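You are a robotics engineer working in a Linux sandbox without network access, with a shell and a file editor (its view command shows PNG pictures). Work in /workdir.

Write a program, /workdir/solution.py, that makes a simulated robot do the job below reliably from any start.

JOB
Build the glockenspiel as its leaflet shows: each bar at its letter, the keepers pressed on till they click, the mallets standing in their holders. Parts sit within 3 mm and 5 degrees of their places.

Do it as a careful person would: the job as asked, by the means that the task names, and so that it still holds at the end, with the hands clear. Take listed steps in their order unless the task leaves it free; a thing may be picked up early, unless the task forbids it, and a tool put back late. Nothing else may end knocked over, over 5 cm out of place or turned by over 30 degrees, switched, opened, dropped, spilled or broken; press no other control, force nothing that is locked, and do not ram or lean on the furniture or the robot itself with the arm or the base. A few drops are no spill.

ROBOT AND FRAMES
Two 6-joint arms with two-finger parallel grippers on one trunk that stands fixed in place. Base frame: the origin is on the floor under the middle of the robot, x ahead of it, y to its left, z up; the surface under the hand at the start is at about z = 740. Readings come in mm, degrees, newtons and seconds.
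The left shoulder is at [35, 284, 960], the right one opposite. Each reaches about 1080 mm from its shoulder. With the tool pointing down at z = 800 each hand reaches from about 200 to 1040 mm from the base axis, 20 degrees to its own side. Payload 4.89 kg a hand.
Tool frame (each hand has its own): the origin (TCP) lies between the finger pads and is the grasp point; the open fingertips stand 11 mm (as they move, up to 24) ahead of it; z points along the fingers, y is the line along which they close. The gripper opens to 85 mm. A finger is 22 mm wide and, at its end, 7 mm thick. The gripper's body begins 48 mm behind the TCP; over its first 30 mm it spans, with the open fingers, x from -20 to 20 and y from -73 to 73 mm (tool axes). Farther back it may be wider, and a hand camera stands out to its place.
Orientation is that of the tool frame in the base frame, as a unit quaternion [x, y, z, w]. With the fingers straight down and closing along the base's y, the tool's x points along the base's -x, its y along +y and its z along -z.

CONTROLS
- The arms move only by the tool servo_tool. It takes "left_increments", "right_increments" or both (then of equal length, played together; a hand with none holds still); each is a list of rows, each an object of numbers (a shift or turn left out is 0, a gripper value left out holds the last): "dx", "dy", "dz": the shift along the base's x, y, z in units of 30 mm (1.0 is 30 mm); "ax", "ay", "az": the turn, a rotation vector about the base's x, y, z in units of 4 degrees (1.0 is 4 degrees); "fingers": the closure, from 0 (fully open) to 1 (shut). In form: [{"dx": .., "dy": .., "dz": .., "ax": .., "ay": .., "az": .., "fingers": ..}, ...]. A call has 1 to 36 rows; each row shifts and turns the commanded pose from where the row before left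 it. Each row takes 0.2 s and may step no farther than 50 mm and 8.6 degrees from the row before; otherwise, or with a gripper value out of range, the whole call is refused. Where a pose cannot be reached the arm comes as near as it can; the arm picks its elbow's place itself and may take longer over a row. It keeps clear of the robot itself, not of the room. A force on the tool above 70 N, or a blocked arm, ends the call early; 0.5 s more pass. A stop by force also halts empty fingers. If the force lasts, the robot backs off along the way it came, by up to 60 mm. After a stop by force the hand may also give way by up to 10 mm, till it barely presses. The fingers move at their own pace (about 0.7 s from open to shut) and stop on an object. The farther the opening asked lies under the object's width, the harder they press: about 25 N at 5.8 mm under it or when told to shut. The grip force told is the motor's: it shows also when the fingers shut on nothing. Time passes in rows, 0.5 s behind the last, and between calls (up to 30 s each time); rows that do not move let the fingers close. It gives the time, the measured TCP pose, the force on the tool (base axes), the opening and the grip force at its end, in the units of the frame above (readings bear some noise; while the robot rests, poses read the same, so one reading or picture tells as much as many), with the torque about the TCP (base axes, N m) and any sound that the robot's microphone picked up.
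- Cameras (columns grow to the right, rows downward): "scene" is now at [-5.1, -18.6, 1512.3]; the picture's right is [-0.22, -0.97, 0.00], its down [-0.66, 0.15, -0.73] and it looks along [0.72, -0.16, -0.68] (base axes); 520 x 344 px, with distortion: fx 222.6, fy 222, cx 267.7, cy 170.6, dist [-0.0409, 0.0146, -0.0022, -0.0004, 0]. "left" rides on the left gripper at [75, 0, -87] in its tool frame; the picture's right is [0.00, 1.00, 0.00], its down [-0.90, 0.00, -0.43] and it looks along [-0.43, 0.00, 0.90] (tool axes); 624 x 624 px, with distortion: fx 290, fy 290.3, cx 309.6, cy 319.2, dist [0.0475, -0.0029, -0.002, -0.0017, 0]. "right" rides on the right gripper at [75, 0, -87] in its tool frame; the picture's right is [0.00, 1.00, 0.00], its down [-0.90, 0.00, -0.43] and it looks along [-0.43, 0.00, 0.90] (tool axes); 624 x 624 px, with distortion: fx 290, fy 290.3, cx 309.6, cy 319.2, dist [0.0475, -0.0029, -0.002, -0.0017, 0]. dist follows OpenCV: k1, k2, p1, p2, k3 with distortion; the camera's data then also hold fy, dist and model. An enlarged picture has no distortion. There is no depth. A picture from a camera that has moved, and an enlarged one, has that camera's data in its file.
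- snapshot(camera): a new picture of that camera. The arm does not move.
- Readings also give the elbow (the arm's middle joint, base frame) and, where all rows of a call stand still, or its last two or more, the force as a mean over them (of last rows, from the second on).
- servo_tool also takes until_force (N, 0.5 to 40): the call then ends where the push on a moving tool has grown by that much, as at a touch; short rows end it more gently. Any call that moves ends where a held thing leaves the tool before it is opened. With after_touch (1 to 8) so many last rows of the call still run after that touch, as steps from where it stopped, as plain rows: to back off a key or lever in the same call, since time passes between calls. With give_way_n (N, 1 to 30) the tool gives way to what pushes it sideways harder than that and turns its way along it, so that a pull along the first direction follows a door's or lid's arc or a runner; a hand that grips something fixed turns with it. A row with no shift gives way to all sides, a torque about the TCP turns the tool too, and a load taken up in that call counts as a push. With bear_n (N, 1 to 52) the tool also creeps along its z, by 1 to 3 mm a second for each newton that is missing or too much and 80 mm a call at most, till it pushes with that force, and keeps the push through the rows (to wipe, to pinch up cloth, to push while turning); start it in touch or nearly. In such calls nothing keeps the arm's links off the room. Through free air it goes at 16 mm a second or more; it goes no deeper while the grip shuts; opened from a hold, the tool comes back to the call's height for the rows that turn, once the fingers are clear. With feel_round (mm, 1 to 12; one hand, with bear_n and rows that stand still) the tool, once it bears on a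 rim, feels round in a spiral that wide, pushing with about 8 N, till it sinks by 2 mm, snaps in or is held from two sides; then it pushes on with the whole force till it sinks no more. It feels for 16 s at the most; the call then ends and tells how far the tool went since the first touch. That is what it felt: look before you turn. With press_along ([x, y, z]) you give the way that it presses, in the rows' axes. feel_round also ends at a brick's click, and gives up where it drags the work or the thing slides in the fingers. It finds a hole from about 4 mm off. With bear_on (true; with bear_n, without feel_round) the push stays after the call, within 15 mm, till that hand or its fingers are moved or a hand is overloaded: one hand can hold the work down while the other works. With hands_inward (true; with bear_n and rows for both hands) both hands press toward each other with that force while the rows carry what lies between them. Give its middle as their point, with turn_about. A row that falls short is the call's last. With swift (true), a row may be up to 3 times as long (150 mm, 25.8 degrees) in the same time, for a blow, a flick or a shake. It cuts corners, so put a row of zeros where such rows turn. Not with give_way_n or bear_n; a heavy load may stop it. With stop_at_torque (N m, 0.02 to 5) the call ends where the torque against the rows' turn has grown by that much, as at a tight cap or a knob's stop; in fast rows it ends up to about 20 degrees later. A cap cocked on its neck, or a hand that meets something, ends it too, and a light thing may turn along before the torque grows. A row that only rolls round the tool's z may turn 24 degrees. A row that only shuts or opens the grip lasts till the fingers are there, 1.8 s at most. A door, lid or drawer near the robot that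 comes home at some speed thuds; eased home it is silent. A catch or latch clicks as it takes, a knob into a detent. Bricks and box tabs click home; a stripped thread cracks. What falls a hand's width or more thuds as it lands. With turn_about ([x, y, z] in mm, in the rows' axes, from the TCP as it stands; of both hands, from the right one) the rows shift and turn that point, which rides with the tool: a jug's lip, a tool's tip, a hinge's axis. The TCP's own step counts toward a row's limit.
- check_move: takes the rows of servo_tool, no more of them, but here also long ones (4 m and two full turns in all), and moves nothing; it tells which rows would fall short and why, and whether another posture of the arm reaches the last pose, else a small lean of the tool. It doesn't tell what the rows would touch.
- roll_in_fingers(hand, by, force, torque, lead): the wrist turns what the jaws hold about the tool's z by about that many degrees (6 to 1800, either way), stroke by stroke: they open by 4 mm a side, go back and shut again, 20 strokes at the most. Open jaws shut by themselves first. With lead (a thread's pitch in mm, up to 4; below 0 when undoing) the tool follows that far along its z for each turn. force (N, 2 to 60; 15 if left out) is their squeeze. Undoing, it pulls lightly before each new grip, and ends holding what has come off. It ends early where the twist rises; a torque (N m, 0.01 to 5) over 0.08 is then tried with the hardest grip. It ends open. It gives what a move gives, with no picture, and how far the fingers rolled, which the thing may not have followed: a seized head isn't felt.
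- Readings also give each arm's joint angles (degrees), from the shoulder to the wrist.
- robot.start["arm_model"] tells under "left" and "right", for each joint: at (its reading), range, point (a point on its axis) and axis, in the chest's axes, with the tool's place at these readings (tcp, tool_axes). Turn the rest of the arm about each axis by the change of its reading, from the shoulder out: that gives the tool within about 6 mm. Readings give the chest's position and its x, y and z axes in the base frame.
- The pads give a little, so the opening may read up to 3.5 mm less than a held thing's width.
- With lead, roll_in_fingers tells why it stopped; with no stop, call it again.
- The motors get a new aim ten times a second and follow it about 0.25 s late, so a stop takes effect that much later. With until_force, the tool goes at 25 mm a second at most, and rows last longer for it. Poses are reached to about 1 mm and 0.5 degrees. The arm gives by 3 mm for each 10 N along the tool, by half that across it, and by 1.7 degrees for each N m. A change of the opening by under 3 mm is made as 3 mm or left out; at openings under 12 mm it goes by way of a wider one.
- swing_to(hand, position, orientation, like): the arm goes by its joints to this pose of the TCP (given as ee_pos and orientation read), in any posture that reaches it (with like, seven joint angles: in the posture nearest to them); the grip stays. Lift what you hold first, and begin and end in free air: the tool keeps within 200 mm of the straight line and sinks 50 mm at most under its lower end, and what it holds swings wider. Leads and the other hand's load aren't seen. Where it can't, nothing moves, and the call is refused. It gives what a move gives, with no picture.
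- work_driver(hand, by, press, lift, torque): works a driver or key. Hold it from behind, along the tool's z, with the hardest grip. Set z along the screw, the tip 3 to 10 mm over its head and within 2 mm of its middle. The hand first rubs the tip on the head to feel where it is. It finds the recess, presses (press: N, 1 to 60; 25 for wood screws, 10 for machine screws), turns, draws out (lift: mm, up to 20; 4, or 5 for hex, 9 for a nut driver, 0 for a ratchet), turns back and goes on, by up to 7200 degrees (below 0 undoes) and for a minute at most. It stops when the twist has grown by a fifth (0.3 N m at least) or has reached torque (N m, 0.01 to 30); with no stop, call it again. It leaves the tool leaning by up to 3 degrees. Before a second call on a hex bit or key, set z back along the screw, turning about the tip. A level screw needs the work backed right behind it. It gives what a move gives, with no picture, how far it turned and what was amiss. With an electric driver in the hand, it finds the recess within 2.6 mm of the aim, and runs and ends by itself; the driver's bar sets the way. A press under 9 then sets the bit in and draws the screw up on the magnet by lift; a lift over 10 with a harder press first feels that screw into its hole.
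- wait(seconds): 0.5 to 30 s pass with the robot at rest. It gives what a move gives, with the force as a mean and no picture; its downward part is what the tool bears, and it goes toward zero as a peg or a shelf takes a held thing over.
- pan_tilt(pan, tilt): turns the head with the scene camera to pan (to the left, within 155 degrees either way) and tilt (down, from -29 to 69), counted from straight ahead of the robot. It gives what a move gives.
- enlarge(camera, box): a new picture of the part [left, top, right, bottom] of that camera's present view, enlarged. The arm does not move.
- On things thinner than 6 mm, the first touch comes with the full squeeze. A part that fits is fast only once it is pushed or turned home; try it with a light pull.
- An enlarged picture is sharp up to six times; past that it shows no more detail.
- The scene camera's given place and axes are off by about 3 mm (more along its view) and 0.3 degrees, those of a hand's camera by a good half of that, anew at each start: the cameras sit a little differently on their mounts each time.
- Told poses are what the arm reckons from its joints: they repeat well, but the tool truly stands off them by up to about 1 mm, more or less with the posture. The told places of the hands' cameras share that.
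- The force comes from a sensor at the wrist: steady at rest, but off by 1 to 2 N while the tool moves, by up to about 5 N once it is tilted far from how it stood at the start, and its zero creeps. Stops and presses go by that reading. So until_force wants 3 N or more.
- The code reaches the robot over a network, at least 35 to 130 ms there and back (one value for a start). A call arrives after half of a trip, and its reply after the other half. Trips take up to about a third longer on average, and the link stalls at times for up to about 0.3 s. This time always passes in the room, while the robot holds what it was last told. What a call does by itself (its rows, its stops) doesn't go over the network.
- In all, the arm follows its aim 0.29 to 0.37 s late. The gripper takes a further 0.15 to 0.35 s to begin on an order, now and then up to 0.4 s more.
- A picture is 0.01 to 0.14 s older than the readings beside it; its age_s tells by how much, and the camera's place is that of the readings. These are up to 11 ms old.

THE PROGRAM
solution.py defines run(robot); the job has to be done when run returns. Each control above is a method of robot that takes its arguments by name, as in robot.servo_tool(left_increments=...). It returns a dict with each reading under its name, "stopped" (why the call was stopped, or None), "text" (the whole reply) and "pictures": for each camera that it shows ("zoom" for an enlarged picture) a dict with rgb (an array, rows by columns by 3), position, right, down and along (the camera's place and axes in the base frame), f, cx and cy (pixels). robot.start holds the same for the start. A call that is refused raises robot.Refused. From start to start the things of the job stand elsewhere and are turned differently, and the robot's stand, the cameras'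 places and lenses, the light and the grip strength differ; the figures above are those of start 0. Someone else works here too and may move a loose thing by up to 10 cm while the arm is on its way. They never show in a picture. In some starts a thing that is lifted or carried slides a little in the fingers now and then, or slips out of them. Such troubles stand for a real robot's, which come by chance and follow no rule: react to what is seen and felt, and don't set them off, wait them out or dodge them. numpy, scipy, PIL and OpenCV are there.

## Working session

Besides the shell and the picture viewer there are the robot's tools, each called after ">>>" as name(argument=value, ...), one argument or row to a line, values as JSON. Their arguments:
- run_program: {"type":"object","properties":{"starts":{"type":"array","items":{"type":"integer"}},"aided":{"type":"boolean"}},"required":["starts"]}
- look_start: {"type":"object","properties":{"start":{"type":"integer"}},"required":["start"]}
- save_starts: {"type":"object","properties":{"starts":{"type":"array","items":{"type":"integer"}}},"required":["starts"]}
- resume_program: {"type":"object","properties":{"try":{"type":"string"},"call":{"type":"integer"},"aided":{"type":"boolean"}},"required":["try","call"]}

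Start 0 reads:
t: 0.0
left_ee_pos: [581.2, 186.4, 996.3]
left_orientation: [0.001, 1.0, -0.001, 0.0]
left_ft_force: [0.0, 0.0, 0.0]
left_ft_torque: [0.0, 0.0, 0.0]
left_finger_gap: 85.1
left_gripper_force: 0.1
left_joint angles: [10.5, 12.0, 0.0, 98.6, 110.5, 89.9, 10.4]
left_elbow: [145.2, 396.9, 1376.1]
right_ee_pos: [598.6, -318.0, 1025.5]
right_orientation: [0.001, 1.0, 0.0, 0.0]
right_ft_force: [0.0, 0.0, 0.0]
right_ft_torque: [0.0, 0.0, 0.0]
right_finger_gap: 85.1
right_gripper_force: 0.1
right_joint angles: [-3.4, 7.7, 0.0, 99.2, 106.8, 90.0, -3.4]
right_elbow: [116.9, -415.7, 1381.0]
chest position: [0.0, 0.0, 959.9]
chest axes: [[1.0, -0.0004, 0.0], [0.0004, 1.0, 0.0], [0.0, 0.0, 1.0]]
head pan, tilt: [-12.9, 42.8]
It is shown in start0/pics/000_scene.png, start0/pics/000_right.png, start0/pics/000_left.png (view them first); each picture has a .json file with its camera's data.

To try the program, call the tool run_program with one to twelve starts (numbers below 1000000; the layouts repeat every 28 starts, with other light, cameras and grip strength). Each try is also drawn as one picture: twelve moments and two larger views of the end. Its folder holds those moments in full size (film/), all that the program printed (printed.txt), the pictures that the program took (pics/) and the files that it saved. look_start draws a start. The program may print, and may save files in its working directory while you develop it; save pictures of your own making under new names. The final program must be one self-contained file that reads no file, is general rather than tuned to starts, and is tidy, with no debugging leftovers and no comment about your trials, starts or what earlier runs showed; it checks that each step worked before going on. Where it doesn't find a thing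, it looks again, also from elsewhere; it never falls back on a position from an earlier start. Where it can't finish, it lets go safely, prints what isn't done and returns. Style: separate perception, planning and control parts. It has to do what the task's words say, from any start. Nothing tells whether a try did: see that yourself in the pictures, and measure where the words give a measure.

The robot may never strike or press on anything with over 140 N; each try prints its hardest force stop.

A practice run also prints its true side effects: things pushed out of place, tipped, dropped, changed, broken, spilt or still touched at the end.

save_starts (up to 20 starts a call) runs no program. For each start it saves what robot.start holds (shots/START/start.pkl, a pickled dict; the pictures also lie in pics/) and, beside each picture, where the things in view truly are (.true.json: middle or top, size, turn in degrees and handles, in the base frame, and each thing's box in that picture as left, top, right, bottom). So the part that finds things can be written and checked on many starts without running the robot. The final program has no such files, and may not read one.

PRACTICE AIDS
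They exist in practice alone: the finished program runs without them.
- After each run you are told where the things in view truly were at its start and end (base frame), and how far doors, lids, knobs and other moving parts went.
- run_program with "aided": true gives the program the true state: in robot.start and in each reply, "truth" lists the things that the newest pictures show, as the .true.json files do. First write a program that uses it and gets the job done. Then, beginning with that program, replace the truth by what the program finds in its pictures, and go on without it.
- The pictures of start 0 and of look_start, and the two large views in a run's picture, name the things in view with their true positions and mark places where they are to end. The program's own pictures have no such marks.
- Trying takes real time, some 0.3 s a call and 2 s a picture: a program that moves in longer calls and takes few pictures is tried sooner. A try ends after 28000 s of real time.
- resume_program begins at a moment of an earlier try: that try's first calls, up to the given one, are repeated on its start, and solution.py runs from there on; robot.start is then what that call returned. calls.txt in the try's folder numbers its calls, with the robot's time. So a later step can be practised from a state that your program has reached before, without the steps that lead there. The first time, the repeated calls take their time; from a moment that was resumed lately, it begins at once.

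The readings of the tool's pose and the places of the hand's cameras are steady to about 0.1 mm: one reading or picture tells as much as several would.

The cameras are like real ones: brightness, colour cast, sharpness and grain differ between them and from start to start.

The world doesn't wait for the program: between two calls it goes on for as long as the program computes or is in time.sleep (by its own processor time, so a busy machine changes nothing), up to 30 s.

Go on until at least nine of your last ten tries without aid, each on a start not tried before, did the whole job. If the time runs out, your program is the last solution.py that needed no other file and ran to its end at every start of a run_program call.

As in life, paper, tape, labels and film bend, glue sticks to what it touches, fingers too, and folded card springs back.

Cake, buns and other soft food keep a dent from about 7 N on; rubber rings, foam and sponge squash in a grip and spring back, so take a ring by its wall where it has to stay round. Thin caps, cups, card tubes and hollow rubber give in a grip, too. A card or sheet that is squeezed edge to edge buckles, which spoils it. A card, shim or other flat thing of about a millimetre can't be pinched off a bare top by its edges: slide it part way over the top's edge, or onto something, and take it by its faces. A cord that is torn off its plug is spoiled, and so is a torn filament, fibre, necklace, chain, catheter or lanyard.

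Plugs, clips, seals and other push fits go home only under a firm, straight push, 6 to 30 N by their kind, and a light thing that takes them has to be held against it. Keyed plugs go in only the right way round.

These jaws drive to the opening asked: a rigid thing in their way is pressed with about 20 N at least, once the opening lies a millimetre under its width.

```bash
cd /workdir && ls -laR . | head -50 && cat start0/pics/*.json; nproc; free -g; python3 -c "import cv2, scipy, numpy; print(cv2.__version__, scipy.__version__, numpy.__version__)"
```

```text
.:
total 16
drwxr-xr-x  4 agent agent 4096 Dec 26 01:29 .
drwxr-xr-x 22 root  root  4096 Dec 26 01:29 ..
drwxr-xr-x  2 agent agent 4096 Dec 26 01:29 pics
drwxr-xr-x  3 agent agent 4096 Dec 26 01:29 start0

./pics:
total 8
drwxr-xr-x 2 agent agent 4096 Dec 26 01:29 .
drwxr-xr-x 4 agent agent 4096 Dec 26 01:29 ..

./start0:
total 12
drwxr-xr-x 3 agent agent 4096 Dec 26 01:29 .
drwxr-xr-x 4 agent agent 4096 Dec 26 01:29 ..
drwxr-xr-x 2 agent agent 4096 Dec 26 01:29 pics

./start0/pics:
total 1156
drwxr-xr-x 2 agent agent   4096 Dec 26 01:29 .
drwxr-xr-x 3 agent agent   4096 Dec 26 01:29 ..
-rw-r--r-- 1 agent agent    271 Jan  1  1970 000_left.json
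-rw-r--r-- 1 agent agent 419280 Jan  1  1970 000_left.png
-rw-r--r-- 1 agent agent    272 Jan  1  1970 000_right.json
-rw-r--r-- 1 agent agent 504202 Jan  1  1970 000_right.png
-rw-r--r-- 1 agent agent    275 Jan  1  1970 000_scene.json
-rw-r--r-- 1 agent agent 233213 Jan  1  1970 000_scene.png
{"position": [507.0, 187.9, 1083.9], "right": [0.0021, 1.0, 0.0001], "down": [0.9024, -0.0019, 0.431], "along": [0.431, -0.0008, -0.9024], "f": 290.0, "cx": 309.6, "cy": 319.2, "fy": 290.3, "dist": [0.0475, -0.0029, -0.002, -0.0017, 0], "model": "radial", "age_s": 0.116}{"position": [524.4, -319.1, 1113.4], "right": [0.0005, 1.0, 0.0014], "down": [0.9022, -0.0011, 0.4314], "along": [0.4314, 0.001, -0.9022], "f": 290.0, "cx": 309.6, "cy": 319.2, "fy": 290.3, "dist": [0.0475, -0.0029, -0.002, -0.0017, 0], "model": "radial", "age_s": 0.135}{"position": [-5.1, -18.6, 1512.3], "right": [-0.2244, -0.9745, 0.0], "down": [-0.6617, 0.1523, -0.7342], "along": [0.7155, -0.1647, -0.679], "f": 222.6, "cx": 267.7, "cy": 170.6, "fy": 222.0, "dist": [-0.0409, 0.0146, -0.0022, -0.0004, 0], "model": "radial", "age_s": 0.117}2
               total        used        free      shared  buff/cache   available
Mem:               3           0           3           0           0           3
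Swap:              0           0           0
4.12.0 1.16.1 2.3.5
```

View /workdir/start0/pics/000_scene.png

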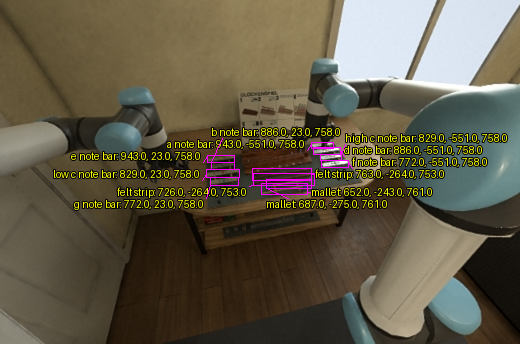

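View /workdir/start0/pics/000_right.png

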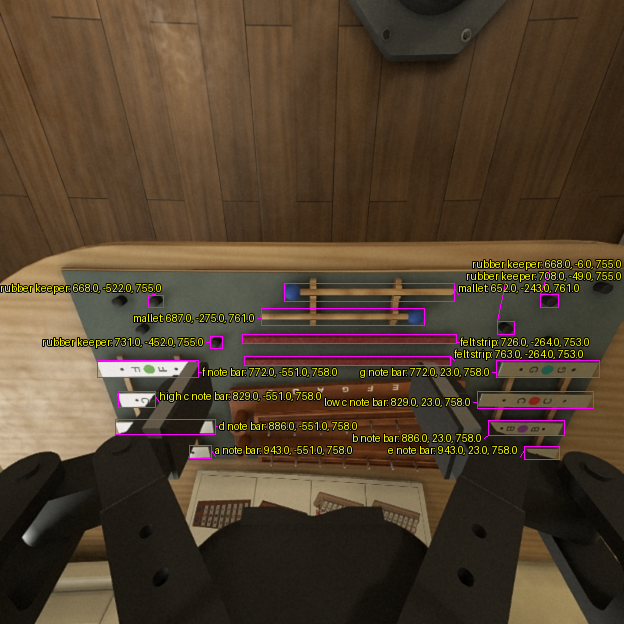

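View /workdir/start0/pics/000_left.png

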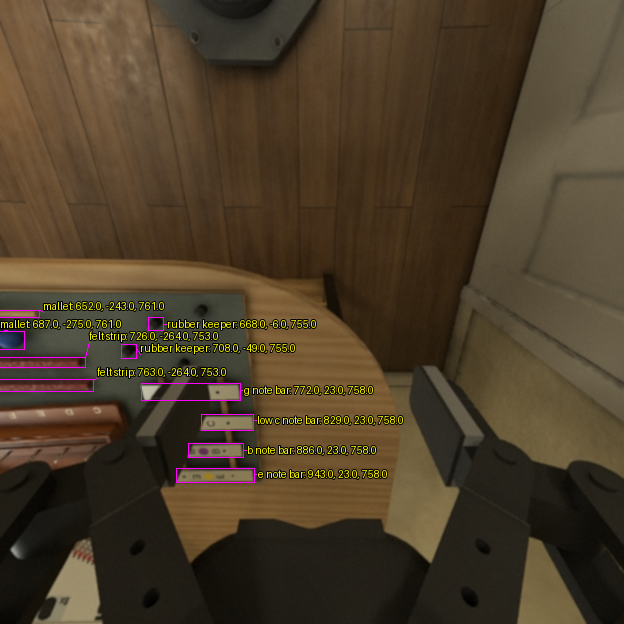

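>>> save_starts(
  starts=[0,1,2,3,4,5,6,7,8,9,10,11,12,13],
)

```text
shots/0: start.pkl, pics/000_scene.true.json, pics/000_right.true.json, pics/000_left.true.json
shots/1: start.pkl, pics/000_scene.true.json, pics/000_right.true.json, pics/000_left.true.json
shots/2: start.pkl, pics/000_scene.true.json, pics/000_right.true.json, pics/000_left.true.json
shots/3: start.pkl, pics/000_scene.true.json, pics/000_right.true.json, pics/000_left.true.json
shots/4: start.pkl, pics/000_scene.true.json, pics/000_right.true.json, pics/000_left.true.json
shots/5: start.pkl, pics/000_scene.true.json, pics/000_right.true.json, pics/000_left.true.json
shots/6: start.pkl, pics/000_scene.true.json, pics/000_right.true.json, pics/000_left.true.json
shots/7: start.pkl, pics/000_scene.true.json, pics/000_right.true.json, pics/000_left.true.json
shots/8: start.pkl, pics/000_scene.true.json, pics/000_right.true.json, pics/000_left.true.json
shots/9: start.pkl, pics/000_scene.true.json, pics/000_right.true.json, pics/000_left.true.json
shots/10: start.pkl, pics/000_scene.true.json, pics/000_right.true.json, pics/000_left.true.json
shots/11: start.pkl, pics/000_scene.true.json, pics/000_right.true.json, pics/000_left.true.json
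shots/12: start.pkl, pics/000_scene.true.json, pics/000_right.true.json, pics/000_left.true.json
shots/13: start.pkl, pics/000_scene.true.json, pics/000_right.true.json, pics/000_left.true.json
```

```bash
cd /workdir && ls -R shots/0; cat shots/0/pics/000_right.true.json; echo; cat shots/0/pics/000_scene.true.json; python3 -c "
import pickle
d=pickle.load(open('shots/0/start.pkl','rb'))
for k,v in d.items():
    if k!='pictures': print(k,v)
print({k:{kk:(vv if kk!='rgb' else vv.shape) for kk,vv in v.items()} for k,v in d['pictures'].items()})
"
```

```text
shots/0:
pics
start.pkl

shots/0/pics:
000_left.json
000_left.png
000_left.true.json
000_right.json
000_right.png
000_right.true.json
000_scene.json
000_scene.png
000_scene.true.json
{"time_s": 0.0, "things": [{"name": "felt strip", "centre": [763.0, -264.0, 753.0], "size": [300.0, 10.0, 10.0], "yaw": -90.0, "tilt": 0, "foot_top_z": [748.0, 758.0], "box": [244, 356, 450, 365]}, {"name": "mallet", "centre": [652.0, -243.0, 761.0], "size": [22.0, 22.0, 218.0], "yaw": 0.0, "tilt": 90, "foot_top_z": [747.0, 774.0], "box": [284, 283, 454, 301]}, {"name": "felt strip", "centre": [726.0, -264.0, 753.0], "size": [300.0, 10.0, 10.0], "yaw": -90.0, "tilt": 0, "foot_top_z": [748.0, 758.0], "box": [242, 334, 456, 343]}, {"name": "mallet", "centre": [687.0, -275.0, 761.0], "size": [22.0, 22.0, 218.0], "yaw": 180.0, "tilt": 90, "foot_top_z": [747.0, 774.0], "box": [261, 308, 424, 325]}, {"name": "low c note bar", "centre": [829.0, 23.0, 758.0], "size": [25.0, 160.0, 5.0], "yaw": 0.0, "tilt": 0, "foot_top_z": [756.0, 761.0], "box": [477, 391, 593, 408]}, {"name": "d note bar", "centre": [886.0, -551.0, 758.0], "size": [25.0, 151.0, 5.0], "yaw": 0.0, "tilt": 0, "foot_top_z": [756.0, 761.0], "box": [115, 419, 215, 434]}, {"name": "e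 note bar", "centre": [943.0, 23.0, 758.0], "size": [25.0, 143.0, 5.0], "yaw": 0.0, "tilt": 0, "foot_top_z": [756.0, 761.0], "box": [524, 446, 559, 459]}, {"name": "f note bar", "centre": [772.0, -551.0, 758.0], "size": [25.0, 138.0, 5.0], "yaw": 0.0, "tilt": 0, "foot_top_z": [756.0, 761.0], "box": [97, 360, 198, 377]}, {"name": "g note bar", "centre": [772.0, 23.0, 758.0], "size": [25.0, 131.0, 5.0], "yaw": 0.0, "tilt": 0, "foot_top_z": [756.0, 761.0], "box": [496, 360, 599, 377]}, {"name": "a note bar", "centre": [943.0, -551.0, 758.0], "size": [25.0, 123.0, 5.0], "yaw": 0.0, "tilt": 0, "foot_top_z": [756.0, 761.0], "box": [189, 445, 211, 458]}, {"name": "b note bar", "centre": [886.0, 23.0, 758.0], "size": [25.0, 116.0, 5.0], "yaw": 0.0, "tilt": 0, "foot_top_z": [756.0, 761.0], "box": [488, 420, 564, 435]}, {"name": "high c note bar", "centre": [829.0, -551.0, 758.0], "size": [25.0, 113.0, 5.0], "yaw": 0.0, "tilt": 0, "foot_top_z": [756.0, 761.0], "box": [118, 391, 155, 407]}, {"name": "rubber keeper", "centre": [708.0, -49.0, 755.0], "size": [13.0, 13.0, 14.0], "yaw": -90.0, "tilt": 0, "foot_top_z": [748.0, 762.0], "box": [497, 321, 514, 334]}, {"name": "rubber keeper", "centre": [731.0, -452.0, 755.0], "size": [13.0, 13.0, 14.0], "yaw": 2.0, "tilt": 0, "foot_top_z": [748.0, 762.0], "box": [210, 336, 222, 348]}, {"name": "rubber keeper", "centre": [668.0, -6.0, 755.0], "size": [13.0, 13.0, 14.0], "yaw": -90.0, "tilt": 0, "foot_top_z": [748.0, 762.0], "box": [540, 294, 558, 307]}, {"name": "rubber keeper", "centre": [668.0, -522.0, 755.0], "size": [13.0, 13.0, 14.0], "yaw": -90.0, "tilt": 0, "foot_top_z": [748.0, 762.0], "box": [148, 295, 163, 307]}]}
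{"time_s": 0.0, "things": [{"name": "felt strip", "centre": [763.0, -264.0, 753.0], "size": [300.0, 10.0, 10.0], "yaw": -90.0, "tilt": 0, "foot_top_z": [748.0, 758.0], "box": [252, 168, 311, 180]}, {"name": "mallet", "centre": [652.0, -243.0, 761.0], "size": [22.0, 22.0, 218.0], "yaw": 0.0, "tilt": 90, "foot_top_z": [747.0, 774.0], "box": [261, 183, 307, 194]}, {"name": "felt strip", "centre": [726.0, -264.0, 753.0], "size": [300.0, 10.0, 10.0], "yaw": -90.0, "tilt": 0, "foot_top_z": [748.0, 758.0], "box": [253, 173, 314, 185]}, {"name": "mallet", "centre": [687.0, -275.0, 761.0], "size": [22.0, 22.0, 218.0], "yaw": 180.0, "tilt": 90, "foot_top_z": [747.0, 774.0], "box": [266, 179, 311, 188]}, {"name": "low c note bar", "centre": [829.0, 23.0, 758.0], "size": [25.0, 160.0, 5.0], "yaw": 0.0, "tilt": 0, "foot_top_z": [756.0, 761.0], "box": [206, 169, 239, 177]}, {"name": "d note bar", "centre": [886.0, -551.0, 758.0], "size": [25.0, 151.0, 5.0], "yaw": 0.0, "tilt": 0, "foot_top_z": [756.0, 761.0], "box": [313, 147, 340, 154]}, {"name": "e note bar", "centre": [943.0, 23.0, 758.0], "size": [25.0, 143.0, 5.0], "yaw": 0.0, "tilt": 0, "foot_top_z": [756.0, 761.0], "box": [207, 155, 234, 162]}, {"name": "f note bar", "centre": [772.0, -551.0, 758.0], "size": [25.0, 138.0, 5.0], "yaw": 0.0, "tilt": 0, "foot_top_z": [756.0, 761.0], "box": [321, 160, 348, 167]}, {"name": "g note bar", "centre": [772.0, 23.0, 758.0], "size": [25.0, 131.0, 5.0], "yaw": 0.0, "tilt": 0, "foot_top_z": [756.0, 761.0], "box": [210, 177, 238, 185]}, {"name": "a note bar", "centre": [943.0, -551.0, 758.0], "size": [25.0, 123.0, 5.0], "yaw": 0.0, "tilt": 0, "foot_top_z": [756.0, 761.0], "box": [311, 142, 333, 148]}, {"name": "b note bar", "centre": [886.0, 23.0, 758.0], "size": [25.0, 116.0, 5.0], "yaw": 0.0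, "tilt": 0, "foot_top_z": [756.0, 761.0], "box": [211, 162, 234, 169]}, {"name": "high c note bar", "centre": [829.0, -551.0, 758.0], "size": [25.0, 113.0, 5.0], "yaw": 0.0, "tilt": 0, "foot_top_z": [756.0, 761.0], "box": [320, 154, 341, 160]}, {"name": "rubber keeper", "centre": [708.0, -49.0, 755.0], "size": [13.0, 13.0, 14.0], "yaw": -90.0, "tilt": 0, "foot_top_z": [748.0, 762.0]}, {"name": "rubber keeper", "centre": [731.0, -452.0, 755.0], "size": [13.0, 13.0, 14.0], "yaw": 2.0, "tilt": 0, "foot_top_z": [748.0, 762.0]}, {"name": "rubber keeper", "centre": [668.0, -6.0, 755.0], "size": [13.0, 13.0, 14.0], "yaw": -90.0, "tilt": 0, "foot_top_z": [748.0, 762.0]}, {"name": "rubber keeper", "centre": [668.0, -522.0, 755.0], "size": [13.0, 13.0, 14.0], "yaw": -90.0, "tilt": 0, "foot_top_z": [748.0, 762.0]}]}stopped None
text t: 0.0
left_ee_pos: [581.2, 186.4, 996.3]
left_orientation: [0.001, 1.0, -0.001, 0.0]
left_ft_force: [0.0, 0.0, 0.0]
left_ft_torque: [0.0, 0.0, 0.0]
left_finger_gap: 85.1
left_gripper_force: 0.1
left_joint angles: [10.5, 12.0, 0.0, 98.6, 110.5, 89.9, 10.4]
left_elbow: [145.2, 396.9, 1376.1]
right_ee_pos: [598.6, -318.0, 1025.5]
right_orientation: [0.001, 1.0, 0.0, 0.0]
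right_ft_force: [0.0, 0.0, 0.0]
right_ft_torque: [0.0, 0.0, 0.0]
right_finger_gap: 85.1
right_gripper_force: 0.1
right_joint angles: [-3.4, 7.7, 0.0, 99.2, 106.8, 90.0, -3.4]
right_elbow: [116.9, -415.7, 1381.0]
chest position: [0.0, 0.0, 959.9]
chest axes: [[1.0, -0.0004, 0.0], [0.0004, 1.0, 0.0], [0.0, 0.0, 1.0]]
head pan, tilt: [-12.9, 42.8]
t 0.0
left_ee_pos [581.2, 186.4, 996.3]
left_orientation [0.001, 1.0, -0.001, 0.0]
left_ft_force [0.0, 0.0, 0.0]
left_ft_torque [0.0, 0.0, 0.0]
left_finger_gap 85.1
left_gripper_force 0.1
left_joint angles [10.5, 12.0, 0.0, 98.6, 110.5, 89.9, 10.4]
left_elbow [145.2, 396.9, 1376.1]
right_ee_pos [598.6, -318.0, 1025.5]
right_orientation [0.001, 1.0, 0.0, 0.0]
right_ft_force [0.0, 0.0, 0.0]
right_ft_torque [0.0, 0.0, 0.0]
right_finger_gap 85.1
right_gripper_force 0.1
right_joint angles [-3.4, 7.7, 0.0, 99.2, 106.8, 90.0, -3.4]
right_elbow [116.9, -415.7, 1381.0]
chest position [0.0, 0.0, 959.9]
chest axes [[1.0, -0.0004, 0.0], [0.0004, 1.0, 0.0], [0.0, 0.0, 1.0]]
head pan, tilt [-12.9, 42.8]
arm_model {'left': {'at': [10.51, 11.96, 0.0, 98.57, 110.5, 89.93, 10.39], 'range': [[-170.0, 170.0], [-95.0, 112.0], [0.0, 0.0], [2.0, 164.0], [-66.0, 273.0], [-170.0, 170.0], [-175.0, 175.0]], 'point': [[60.0, 420.0, 0.0], [34.8, 284.3, 0.0], [34.8, 284.3, 0.0], [145.3, 397.1, 415.8], [506.3, 330.1, 278.3], [483.1, 205.3, 278.3], [581.4, 186.9, 178.3]], 'axis': [[0.0, 0.0, -1.0], [0.1823, 0.9832, 0.0], [0.0, 0.0, 0.0], [0.1823, 0.9832, 0.0], [-0.1823, -0.9832, 0.0], [0.9832, -0.1823, -0.0005], [0.0007, 0.0011, 1.0]], 'slides': [False, False, False, False, False, False, False], 'tcp': [581.2, 186.8, 36.2], 'tool_axes': [[-1.0, 0.002, 0.0007], [0.002, 1.0, -0.0011], [-0.0007, -0.0011, -1.0]]}, 'right': {'at': [-3.4, 7.66, 0.0, 99.2, 106.85, 90.01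, -3.37], 'range': [[-170.0, 170.0], [-95.0, 112.0], [0.0, 0.0], [2.0, 164.0], [-66.0, 273.0], [-170.0, 170.0], [-175.0, 175.0]], 'point': [[60.0, -420.0, 0.0], [68.2, -282.2, 0.0], [68.2, -282.2, 0.0], [117.0, -416.4, 421.2], [491.5, -438.6, 307.5], [499.0, -311.8, 307.5], [598.8, -317.8, 207.5]], 'axis': [[0.0, 0.0, 1.0], [0.0593, 0.9982, 0.0], [0.0, 0.0, 0.0], [0.0593, 0.9982, 0.0], [-0.0593, -0.9982, 0.0], [-0.9982, 0.0593, 0.0002], [-0.0002, -0.0001, -1.0]], 'slides': [False, False, False, False, False, False, False], 'tcp': [598.8, -317.8, 65.5], 'tool_axes': [[-1.0, 0.0005, 0.0002], [0.0005, 1.0, -0.0001], [-0.0002, -0.0001, -1.0]]}}
{'scene': {'position': array([  -5.1,  -18.6, 1512.3]), 'right': array([-0.2244, -0.9745,  0.    ]), 'down': array([-0.6617,  0.1523, -0.7342]), 'along': array([ 0.7155, -0.1647, -0.679 ]), 'f': 222.6, 'cx': 267.7, 'cy': 170.6, 'fy': 222.0, 'dist': array([-0.0409,  0.0146, -0.0022, -0.0004,  0.    ]), 'model': 'radial', 'age_s': 0.117, 'rgb': (344, 520, 3)}, 'right': {'position': array([ 524.4, -319.1, 1113.4]), 'right': array([5.0e-04, 1.0e+00, 1.4e-03]), 'down': array([ 0.9022, -0.0011,  0.4314]), 'along': array([ 0.4314,  0.001 , -0.9022]), 'f': 290.0, 'cx': 309.6, 'cy': 319.2, 'fy': 290.3, 'dist': array([ 0.0475, -0.0029, -0.002 , -0.0017,  0.    ]), 'model': 'radial', 'age_s': 0.135, 'rgb': (624, 624, 3)}, 'left': {'position': array([ 507. ,  187.9, 1083.9]), 'right': array([2.1e-03, 1.0e+00, 1.0e-04]), 'down': array([ 0.9024, -0.0019,  0.431 ]), 'along': array([ 4.310e-01, -8.000e-04, -9.024e-01]), 'f': 290.0, 'cx': 309.6, 'cy': 319.2, 'fy': 290.3, 'dist': array([ 0.0475, -0.0029, -0.002 , -0.0017,  0.    ]), 'model': 'radial', 'age_s': 0.116, 'rgb': (624, 624, 3)}}
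```

>>> save_starts(
  starts=[14,15,16,17,18,19,20,21,22,23,24,25,26,27],
)

```text
shots/14: start.pkl, pics/000_scene.true.json, pics/000_right.true.json, pics/000_left.true.json
shots/15: start.pkl, pics/000_scene.true.json, pics/000_right.true.json, pics/000_left.true.json
shots/16: start.pkl, pics/000_scene.true.json, pics/000_right.true.json, pics/000_left.true.json
shots/17: start.pkl, pics/000_scene.true.json, pics/000_right.true.json, pics/000_left.true.json
shots/18: start.pkl, pics/000_scene.true.json, pics/000_right.true.json, pics/000_left.true.json
shots/19: start.pkl, pics/000_scene.true.json, pics/000_right.true.json, pics/000_left.true.json
shots/20: start.pkl, pics/000_scene.true.json, pics/000_right.true.json, pics/000_left.true.json
shots/21: start.pkl, pics/000_scene.true.json, pics/000_right.true.json, pics/000_left.true.json
shots/22: start.pkl, pics/000_scene.true.json, pics/000_right.true.json, pics/000_left.true.json
shots/23: start.pkl, pics/000_scene.true.json, pics/000_right.true.json, pics/000_left.true.json
shots/24: start.pkl, pics/000_scene.true.json, pics/000_right.true.json, pics/000_left.true.json
shots/25: start.pkl, pics/000_scene.true.json, pics/000_right.true.json, pics/000_left.true.json
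shots/26: start.pkl, pics/000_scene.true.json, pics/000_right.true.json, pics/000_left.true.json
shots/27: start.pkl, pics/000_scene.true.json, pics/000_right.true.json, pics/000_left.true.json
```

```bash
cd /workdir && mkdir -p v && cat > tools.py <<'EOF'
import pickle, json, numpy as np, cv2, glob, os
from PIL import Image
def montage(imgs, cols, path, scale=1.0):
    imgs=[cv2.resize(np.ascontiguousarray(i),None,fx=scale,fy=scale,interpolation=cv2.INTER_AREA if scale<1 else cv2.INTER_CUBIC) for i in imgs]
    h=max(i.shape[0] for i in imgs); w=max(i.shape[1] for i in imgs)
    rows=(len(imgs)+cols-1)//cols
    M=np.zeros((rows*h,cols*w,3),np.uint8)
    for k,i in enumerate(imgs):
        if i.ndim==2: i=np.dstack([i]*3)
        M[k//cols*h:k//cols*h+i.shape[0],k%cols*w:k%cols*w+i.shape[1]]=i
    Image.fromarray(M).save(path)
def start(s): return pickle.load(open(f'shots/{s}/start.pkl','rb'))
def truth(s):
    out={}
    for c in ('scene','left','right'):
        for t in json.load(open(f'shots/{s}/pics/000_{c}.true.json'))['things']:
            out[(t['name'],tuple(t['centre']))]=t
    return list(out.values())
EOF
python3 -c "
from tools import *
ims=[start(s)['pictures']['scene']['rgb'][90:260,140:400] for s in range(28)]
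montage(ims[:15],3,'v/a.png',2)
montage(ims[15:],3,'v/b.png',2)
for s in range(28):
    d=start(s); T=truth(s)
    from collections import Counter
    print(s,d['left_ee_pos'],d['right_ee_pos'],d['head pan, tilt'],d['chest position'],dict(Counter(t['name'] if 'bar' not in t['name'] else 'bar' for t in T)))
    for t in T:
        if 'bar' not in t['name'] or 'low' in t['name']: print('     ',t['name'],t['centre'],t['size'],t['yaw'],t['tilt']) if s<6 else None
"
```

```text
0 [581.2, 186.4, 996.3] [598.6, -318.0, 1025.5] [-12.9, 42.8] [0.0, 0.0, 959.9] {'felt strip': 2, 'mallet': 2, 'bar': 8, 'rubber keeper': 4}
      felt strip [763.0, -264.0, 753.0] [300.0, 10.0, 10.0] -90.0 0
      mallet [652.0, -243.0, 761.0] [22.0, 22.0, 218.0] 0.0 90
      felt strip [726.0, -264.0, 753.0] [300.0, 10.0, 10.0] -90.0 0
      mallet [687.0, -275.0, 761.0] [22.0, 22.0, 218.0] 180.0 90
      low c note bar [829.0, 23.0, 758.0] [25.0, 160.0, 5.0] 0.0 0
      rubber keeper [708.0, -49.0, 755.0] [13.0, 13.0, 14.0] -90.0 0
      rubber keeper [731.0, -452.0, 755.0] [13.0, 13.0, 14.0] 2.0 0
      rubber keeper [668.0, -6.0, 755.0] [13.0, 13.0, 14.0] -90.0 0
      rubber keeper [668.0, -522.0, 755.0] [13.0, 13.0, 14.0] -90.0 0
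1 [526.3, 194.1, 1061.3] [575.9, -320.9, 1046.0] [-13.5, 43.6] [0.0, -0.2, 960.1] {'felt strip': 2, 'mallet': 2, 'bar': 8, 'rubber keeper': 4}
      felt strip [763.0, -214.0, 753.0] [300.0, 10.0, 10.0] -90.0 0
      mallet [652.0, -193.0, 761.0] [22.0, 22.0, 218.0] 0.0 90
      felt strip [726.0, -214.0, 753.0] [300.0, 10.0, 10.0] -90.0 0
      mallet [687.0, -225.0, 761.0] [22.0, 22.0, 218.0] -180.0 90
      low c note bar [829.0, 73.0, 758.0] [25.0, 160.0, 5.0] 0.0 0
      rubber keeper [699.0, -55.0, 755.0] [13.0, 13.0, 14.0] 171.0 0
      rubber keeper [691.0, -369.0, 755.0] [13.0, 13.0, 14.0] 60.0 0
      rubber keeper [668.0, 44.0, 755.0] [13.0, 13.0, 14.0] -90.0 0
      rubber keeper [651.0, -448.0, 755.0] [13.0, 13.0, 14.0] 56.0 0
2 [649.7, 302.0, 1083.3] [634.9, -263.3, 1077.2] [-2.3, 43.8] [0.3, 0.1, 959.9] {'felt strip': 2, 'mallet': 2, 'bar': 8, 'rubber keeper': 4}
      felt strip [763.0, -114.0, 753.0] [300.0, 10.0, 10.0] -90.0 0
      mallet [652.0, -93.0, 761.0] [22.0, 22.0, 218.0] 0.0 90
      felt strip [726.0, -114.0, 753.0] [300.0, 10.0, 10.0] -90.0 0
      mallet [687.0, -125.0, 761.0] [22.0, 22.0, 218.0] 180.0 90
      low c note bar [829.0, 173.0, 758.0] [25.0, 160.0, 5.0] 0.0 0
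      rubber keeper [691.0, 24.0, 755.0] [13.0, 13.0, 14.0] -157.0 0
      rubber keeper [708.0, -329.0, 755.0] [13.0, 13.0, 14.0] -90.0 0
      rubber keeper [668.0, 144.0, 755.0] [13.0, 13.0, 14.0] -90.0 0
      rubber keeper [668.0, -372.0, 755.0] [13.0, 13.0, 14.0] -90.0 0
3 [722.7, 351.4, 997.2] [522.0, -203.3, 1100.7] [-9.9, 43.2] [-0.1, -0.0, 960.1] {'felt strip': 2, 'mallet': 2, 'bar': 8, 'rubber keeper': 4}
      felt strip [763.0, -214.0, 753.0] [300.0, 10.0, 10.0] -90.0 0
      mallet [652.0, -193.0, 761.0] [22.0, 22.0, 218.0] 0.0 90
      felt strip [726.0, -214.0, 753.0] [300.0, 10.0, 10.0] -90.0 0
      mallet [687.0, -225.0, 761.0] [22.0, 22.0, 218.0] 180.0 90
      low c note bar [829.0, 73.0, 758.0] [25.0, 160.0, 5.0] 0.0 0
      rubber keeper [690.0, 6.0, 755.0] [13.0, 13.0, 14.0] 51.0 0
      rubber keeper [699.0, -454.0, 755.0] [13.0, 13.0, 14.0] -145.0 0
      rubber keeper [668.0, 44.0, 755.0] [13.0, 13.0, 14.0] -90.0 0
      rubber keeper [668.0, -472.0, 755.0] [13.0, 13.0, 14.0] -90.0 0
4 [532.7, 174.1, 1027.2] [575.6, -327.8, 1087.1] [-13.8, 42.8] [-0.1, 0.1, 960.1] {'felt strip': 2, 'mallet': 2, 'bar': 8, 'rubber keeper': 4}
      felt strip [763.0, -264.0, 753.0] [300.0, 10.0, 10.0] -90.0 0
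      mallet [652.0, -243.0, 761.0] [22.0, 22.0, 218.0] 0.0 90
      felt strip [726.0, -264.0, 753.0] [300.0, 10.0, 10.0] -90.0 0
      mallet [687.0, -275.0, 761.0] [22.0, 22.0, 218.0] 180.0 90
      low c note bar [829.0, 23.0, 758.0] [25.0, 160.0, 5.0] 0.0 0
      rubber keeper [699.0, -132.0, 755.0] [13.0, 13.0, 14.0] 62.0 0
      rubber keeper [703.0, -445.0, 755.0] [13.0, 13.0, 14.0] -70.0 0
      rubber keeper [668.0, -6.0, 755.0] [13.0, 13.0, 14.0] -90.0 0
      rubber keeper [653.0, -549.0, 755.0] [13.0, 13.0, 14.0] 36.0 0
5 [521.9, 204.7, 1097.1] [583.6, -280.1, 1012.7] [0.8, 32.8] [0.1, 0.0, 960.0] {'felt strip': 2, 'mallet': 2, 'bar': 8, 'rubber keeper': 4}
      felt strip [813.0, -164.0, 753.0] [300.0, 10.0, 10.0] -90.0 0
      mallet [702.0, -143.0, 761.0] [22.0, 22.0, 218.0] 0.0 90
      felt strip [776.0, -164.0, 753.0] [300.0, 10.0, 10.0] -90.0 0
      mallet [737.0, -175.0, 761.0] [22.0, 22.0, 218.0] 180.0 90
      low c note bar [879.0, 123.0, 758.0] [25.0, 160.0, 5.0] 0.0 0
      rubber keeper [752.0, 72.0, 755.0] [13.0, 13.0, 14.0] 129.0 0
      rubber keeper [769.0, -404.0, 755.0] [13.0, 13.0, 14.0] 175.0 0
      rubber keeper [709.0, 120.0, 755.0] [13.0, 13.0, 14.0] -98.0 0
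      rubber keeper [718.0, -422.0, 755.0] [13.0, 13.0, 14.0] -90.0 0
6 [504.0, 245.7, 1086.1] [673.0, -220.2, 996.8] [-26.3, 42.1] [0.0, -0.1, 959.8] {'felt strip': 2, 'mallet': 2, 'bar': 8, 'rubber keeper': 4}
7 [661.1, 245.0, 1046.3] [503.5, -246.4, 1082.6] [-16.9, 46.2] [-0.1, 0.1, 959.9] {'felt strip': 2, 'mallet': 2, 'bar': 8, 'rubber keeper': 4}
8 [624.3, 446.1, 1064.1] [541.3, -146.1, 1011.7] [-5.5, 42.7] [-0.1, -0.0, 960.1] {'felt strip': 2, 'mallet': 2, 'bar': 8, 'rubber keeper': 4}
9 [691.3, 225.9, 1001.2] [660.1, -363.5, 1095.7] [-15.0, 43.9] [-0.1, -0.0, 960.0] {'felt strip': 2, 'mallet': 2, 'bar': 8, 'rubber keeper': 4}
10 [535.7, 280.6, 1017.7] [543.5, -136.5, 1036.2] [-7.9, 43.7] [-0.0, -0.1, 959.9] {'felt strip': 2, 'mallet': 2, 'bar': 8, 'rubber keeper': 4}
11 [525.4, 195.4, 1101.6] [523.9, -197.7, 1089.2] [-17.3, 43.1] [-0.0, 0.2, 960.1] {'felt strip': 2, 'mallet': 2, 'bar': 8, 'rubber keeper': 4}
12 [573.0, 180.8, 993.6] [662.2, -391.4, 1076.8] [-14.7, 41.2] [0.1, -0.0, 959.9] {'felt strip': 2, 'mallet': 2, 'bar': 8, 'rubber keeper': 4}
13 [663.8, 331.8, 1032.7] [601.0, -164.0, 1009.6] [0.5, 41.8] [-0.0, -0.0, 959.9] {'felt strip': 2, 'mallet': 2, 'bar': 8, 'rubber keeper': 4}
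14 [669.3, 368.7, 1028.2] [532.1, -176.9, 1047.8] [-6.4, 41.2] [-0.1, -0.0, 959.9] {'felt strip': 2, 'mallet': 2, 'bar': 8, 'rubber keeper': 4}
15 [664.9, 308.0, 1069.7] [545.7, -268.0, 1067.7] [-14.4, 42.7] [-0.0, -0.1, 960.0] {'felt strip': 2, 'mallet': 2, 'bar': 8, 'rubber keeper': 4}
16 [579.0, 260.3, 1099.5] [523.7, -199.8, 1038.6] [-1.7, 44.0] [0.1, 0.1, 959.8] {'felt strip': 2, 'mallet': 2, 'bar': 8, 'rubber keeper': 4}
17 [558.7, 214.3, 1100.6] [586.2, -201.4, 1091.3] [-6.2, 41.6] [-0.0, 0.1, 959.9] {'felt strip': 2, 'mallet': 2, 'bar': 8, 'rubber keeper': 4}
18 [639.1, 260.9, 1012.9] [707.6, -340.0, 997.7] [-16.2, 36.2] [0.1, 0.0, 960.1] {'felt strip': 2, 'mallet': 2, 'bar': 8, 'rubber keeper': 4}
19 [639.9, 265.1, 1016.3] [541.4, -144.5, 1097.4] [-4.5, 43.1] [-0.0, 0.0, 960.0] {'felt strip': 2, 'mallet': 2, 'bar': 8, 'rubber keeper': 4}
20 [632.0, 287.3, 1052.8] [656.7, -248.2, 1088.7] [-11.1, 44.6] [-0.1, -0.0, 960.0] {'felt strip': 2, 'mallet': 2, 'bar': 8, 'rubber keeper': 4}
21 [679.6, 219.3, 1022.1] [514.9, -317.3, 1069.5] [-14.9, 41.5] [0.1, -0.2, 960.1] {'felt strip': 2, 'mallet': 2, 'bar': 8, 'rubber keeper': 4}
22 [608.3, 262.6, 1041.7] [654.4, -266.7, 1028.2] [-14.2, 43.9] [0.1, 0.2, 960.0] {'felt strip': 2, 'mallet': 2, 'bar': 8, 'rubber keeper': 4}
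23 [690.3, 262.8, 1009.9] [576.3, -208.9, 1088.4] [-10.3, 41.0] [-0.1, 0.1, 960.1] {'felt strip': 2, 'mallet': 2, 'bar': 8, 'rubber keeper': 4}
24 [631.3, 288.0, 1026.5] [625.9, -225.1, 1089.6] [-4.5, 42.0] [-0.0, 0.2, 960.0] {'felt strip': 2, 'mallet': 2, 'bar': 8, 'rubber keeper': 4}
25 [638.2, 268.2, 1063.5] [690.1, -386.8, 1043.9] [-11.5, 42.9] [0.1, -0.0, 959.9] {'felt strip': 2, 'mallet': 2, 'bar': 8, 'rubber keeper': 4}
26 [684.8, 383.3, 1059.6] [627.8, -187.9, 1088.5] [-15.0, 44.8] [-0.0, 0.1, 959.9] {'felt strip': 2, 'mallet': 2, 'bar': 8, 'rubber keeper': 4}
27 [539.9, 151.1, 1029.6] [614.5, -302.4, 1102.0] [-18.9, 43.9] [0.1, -0.1, 960.1] {'felt strip': 2, 'mallet': 2, 'bar': 8, 'rubber keeper': 4}
```

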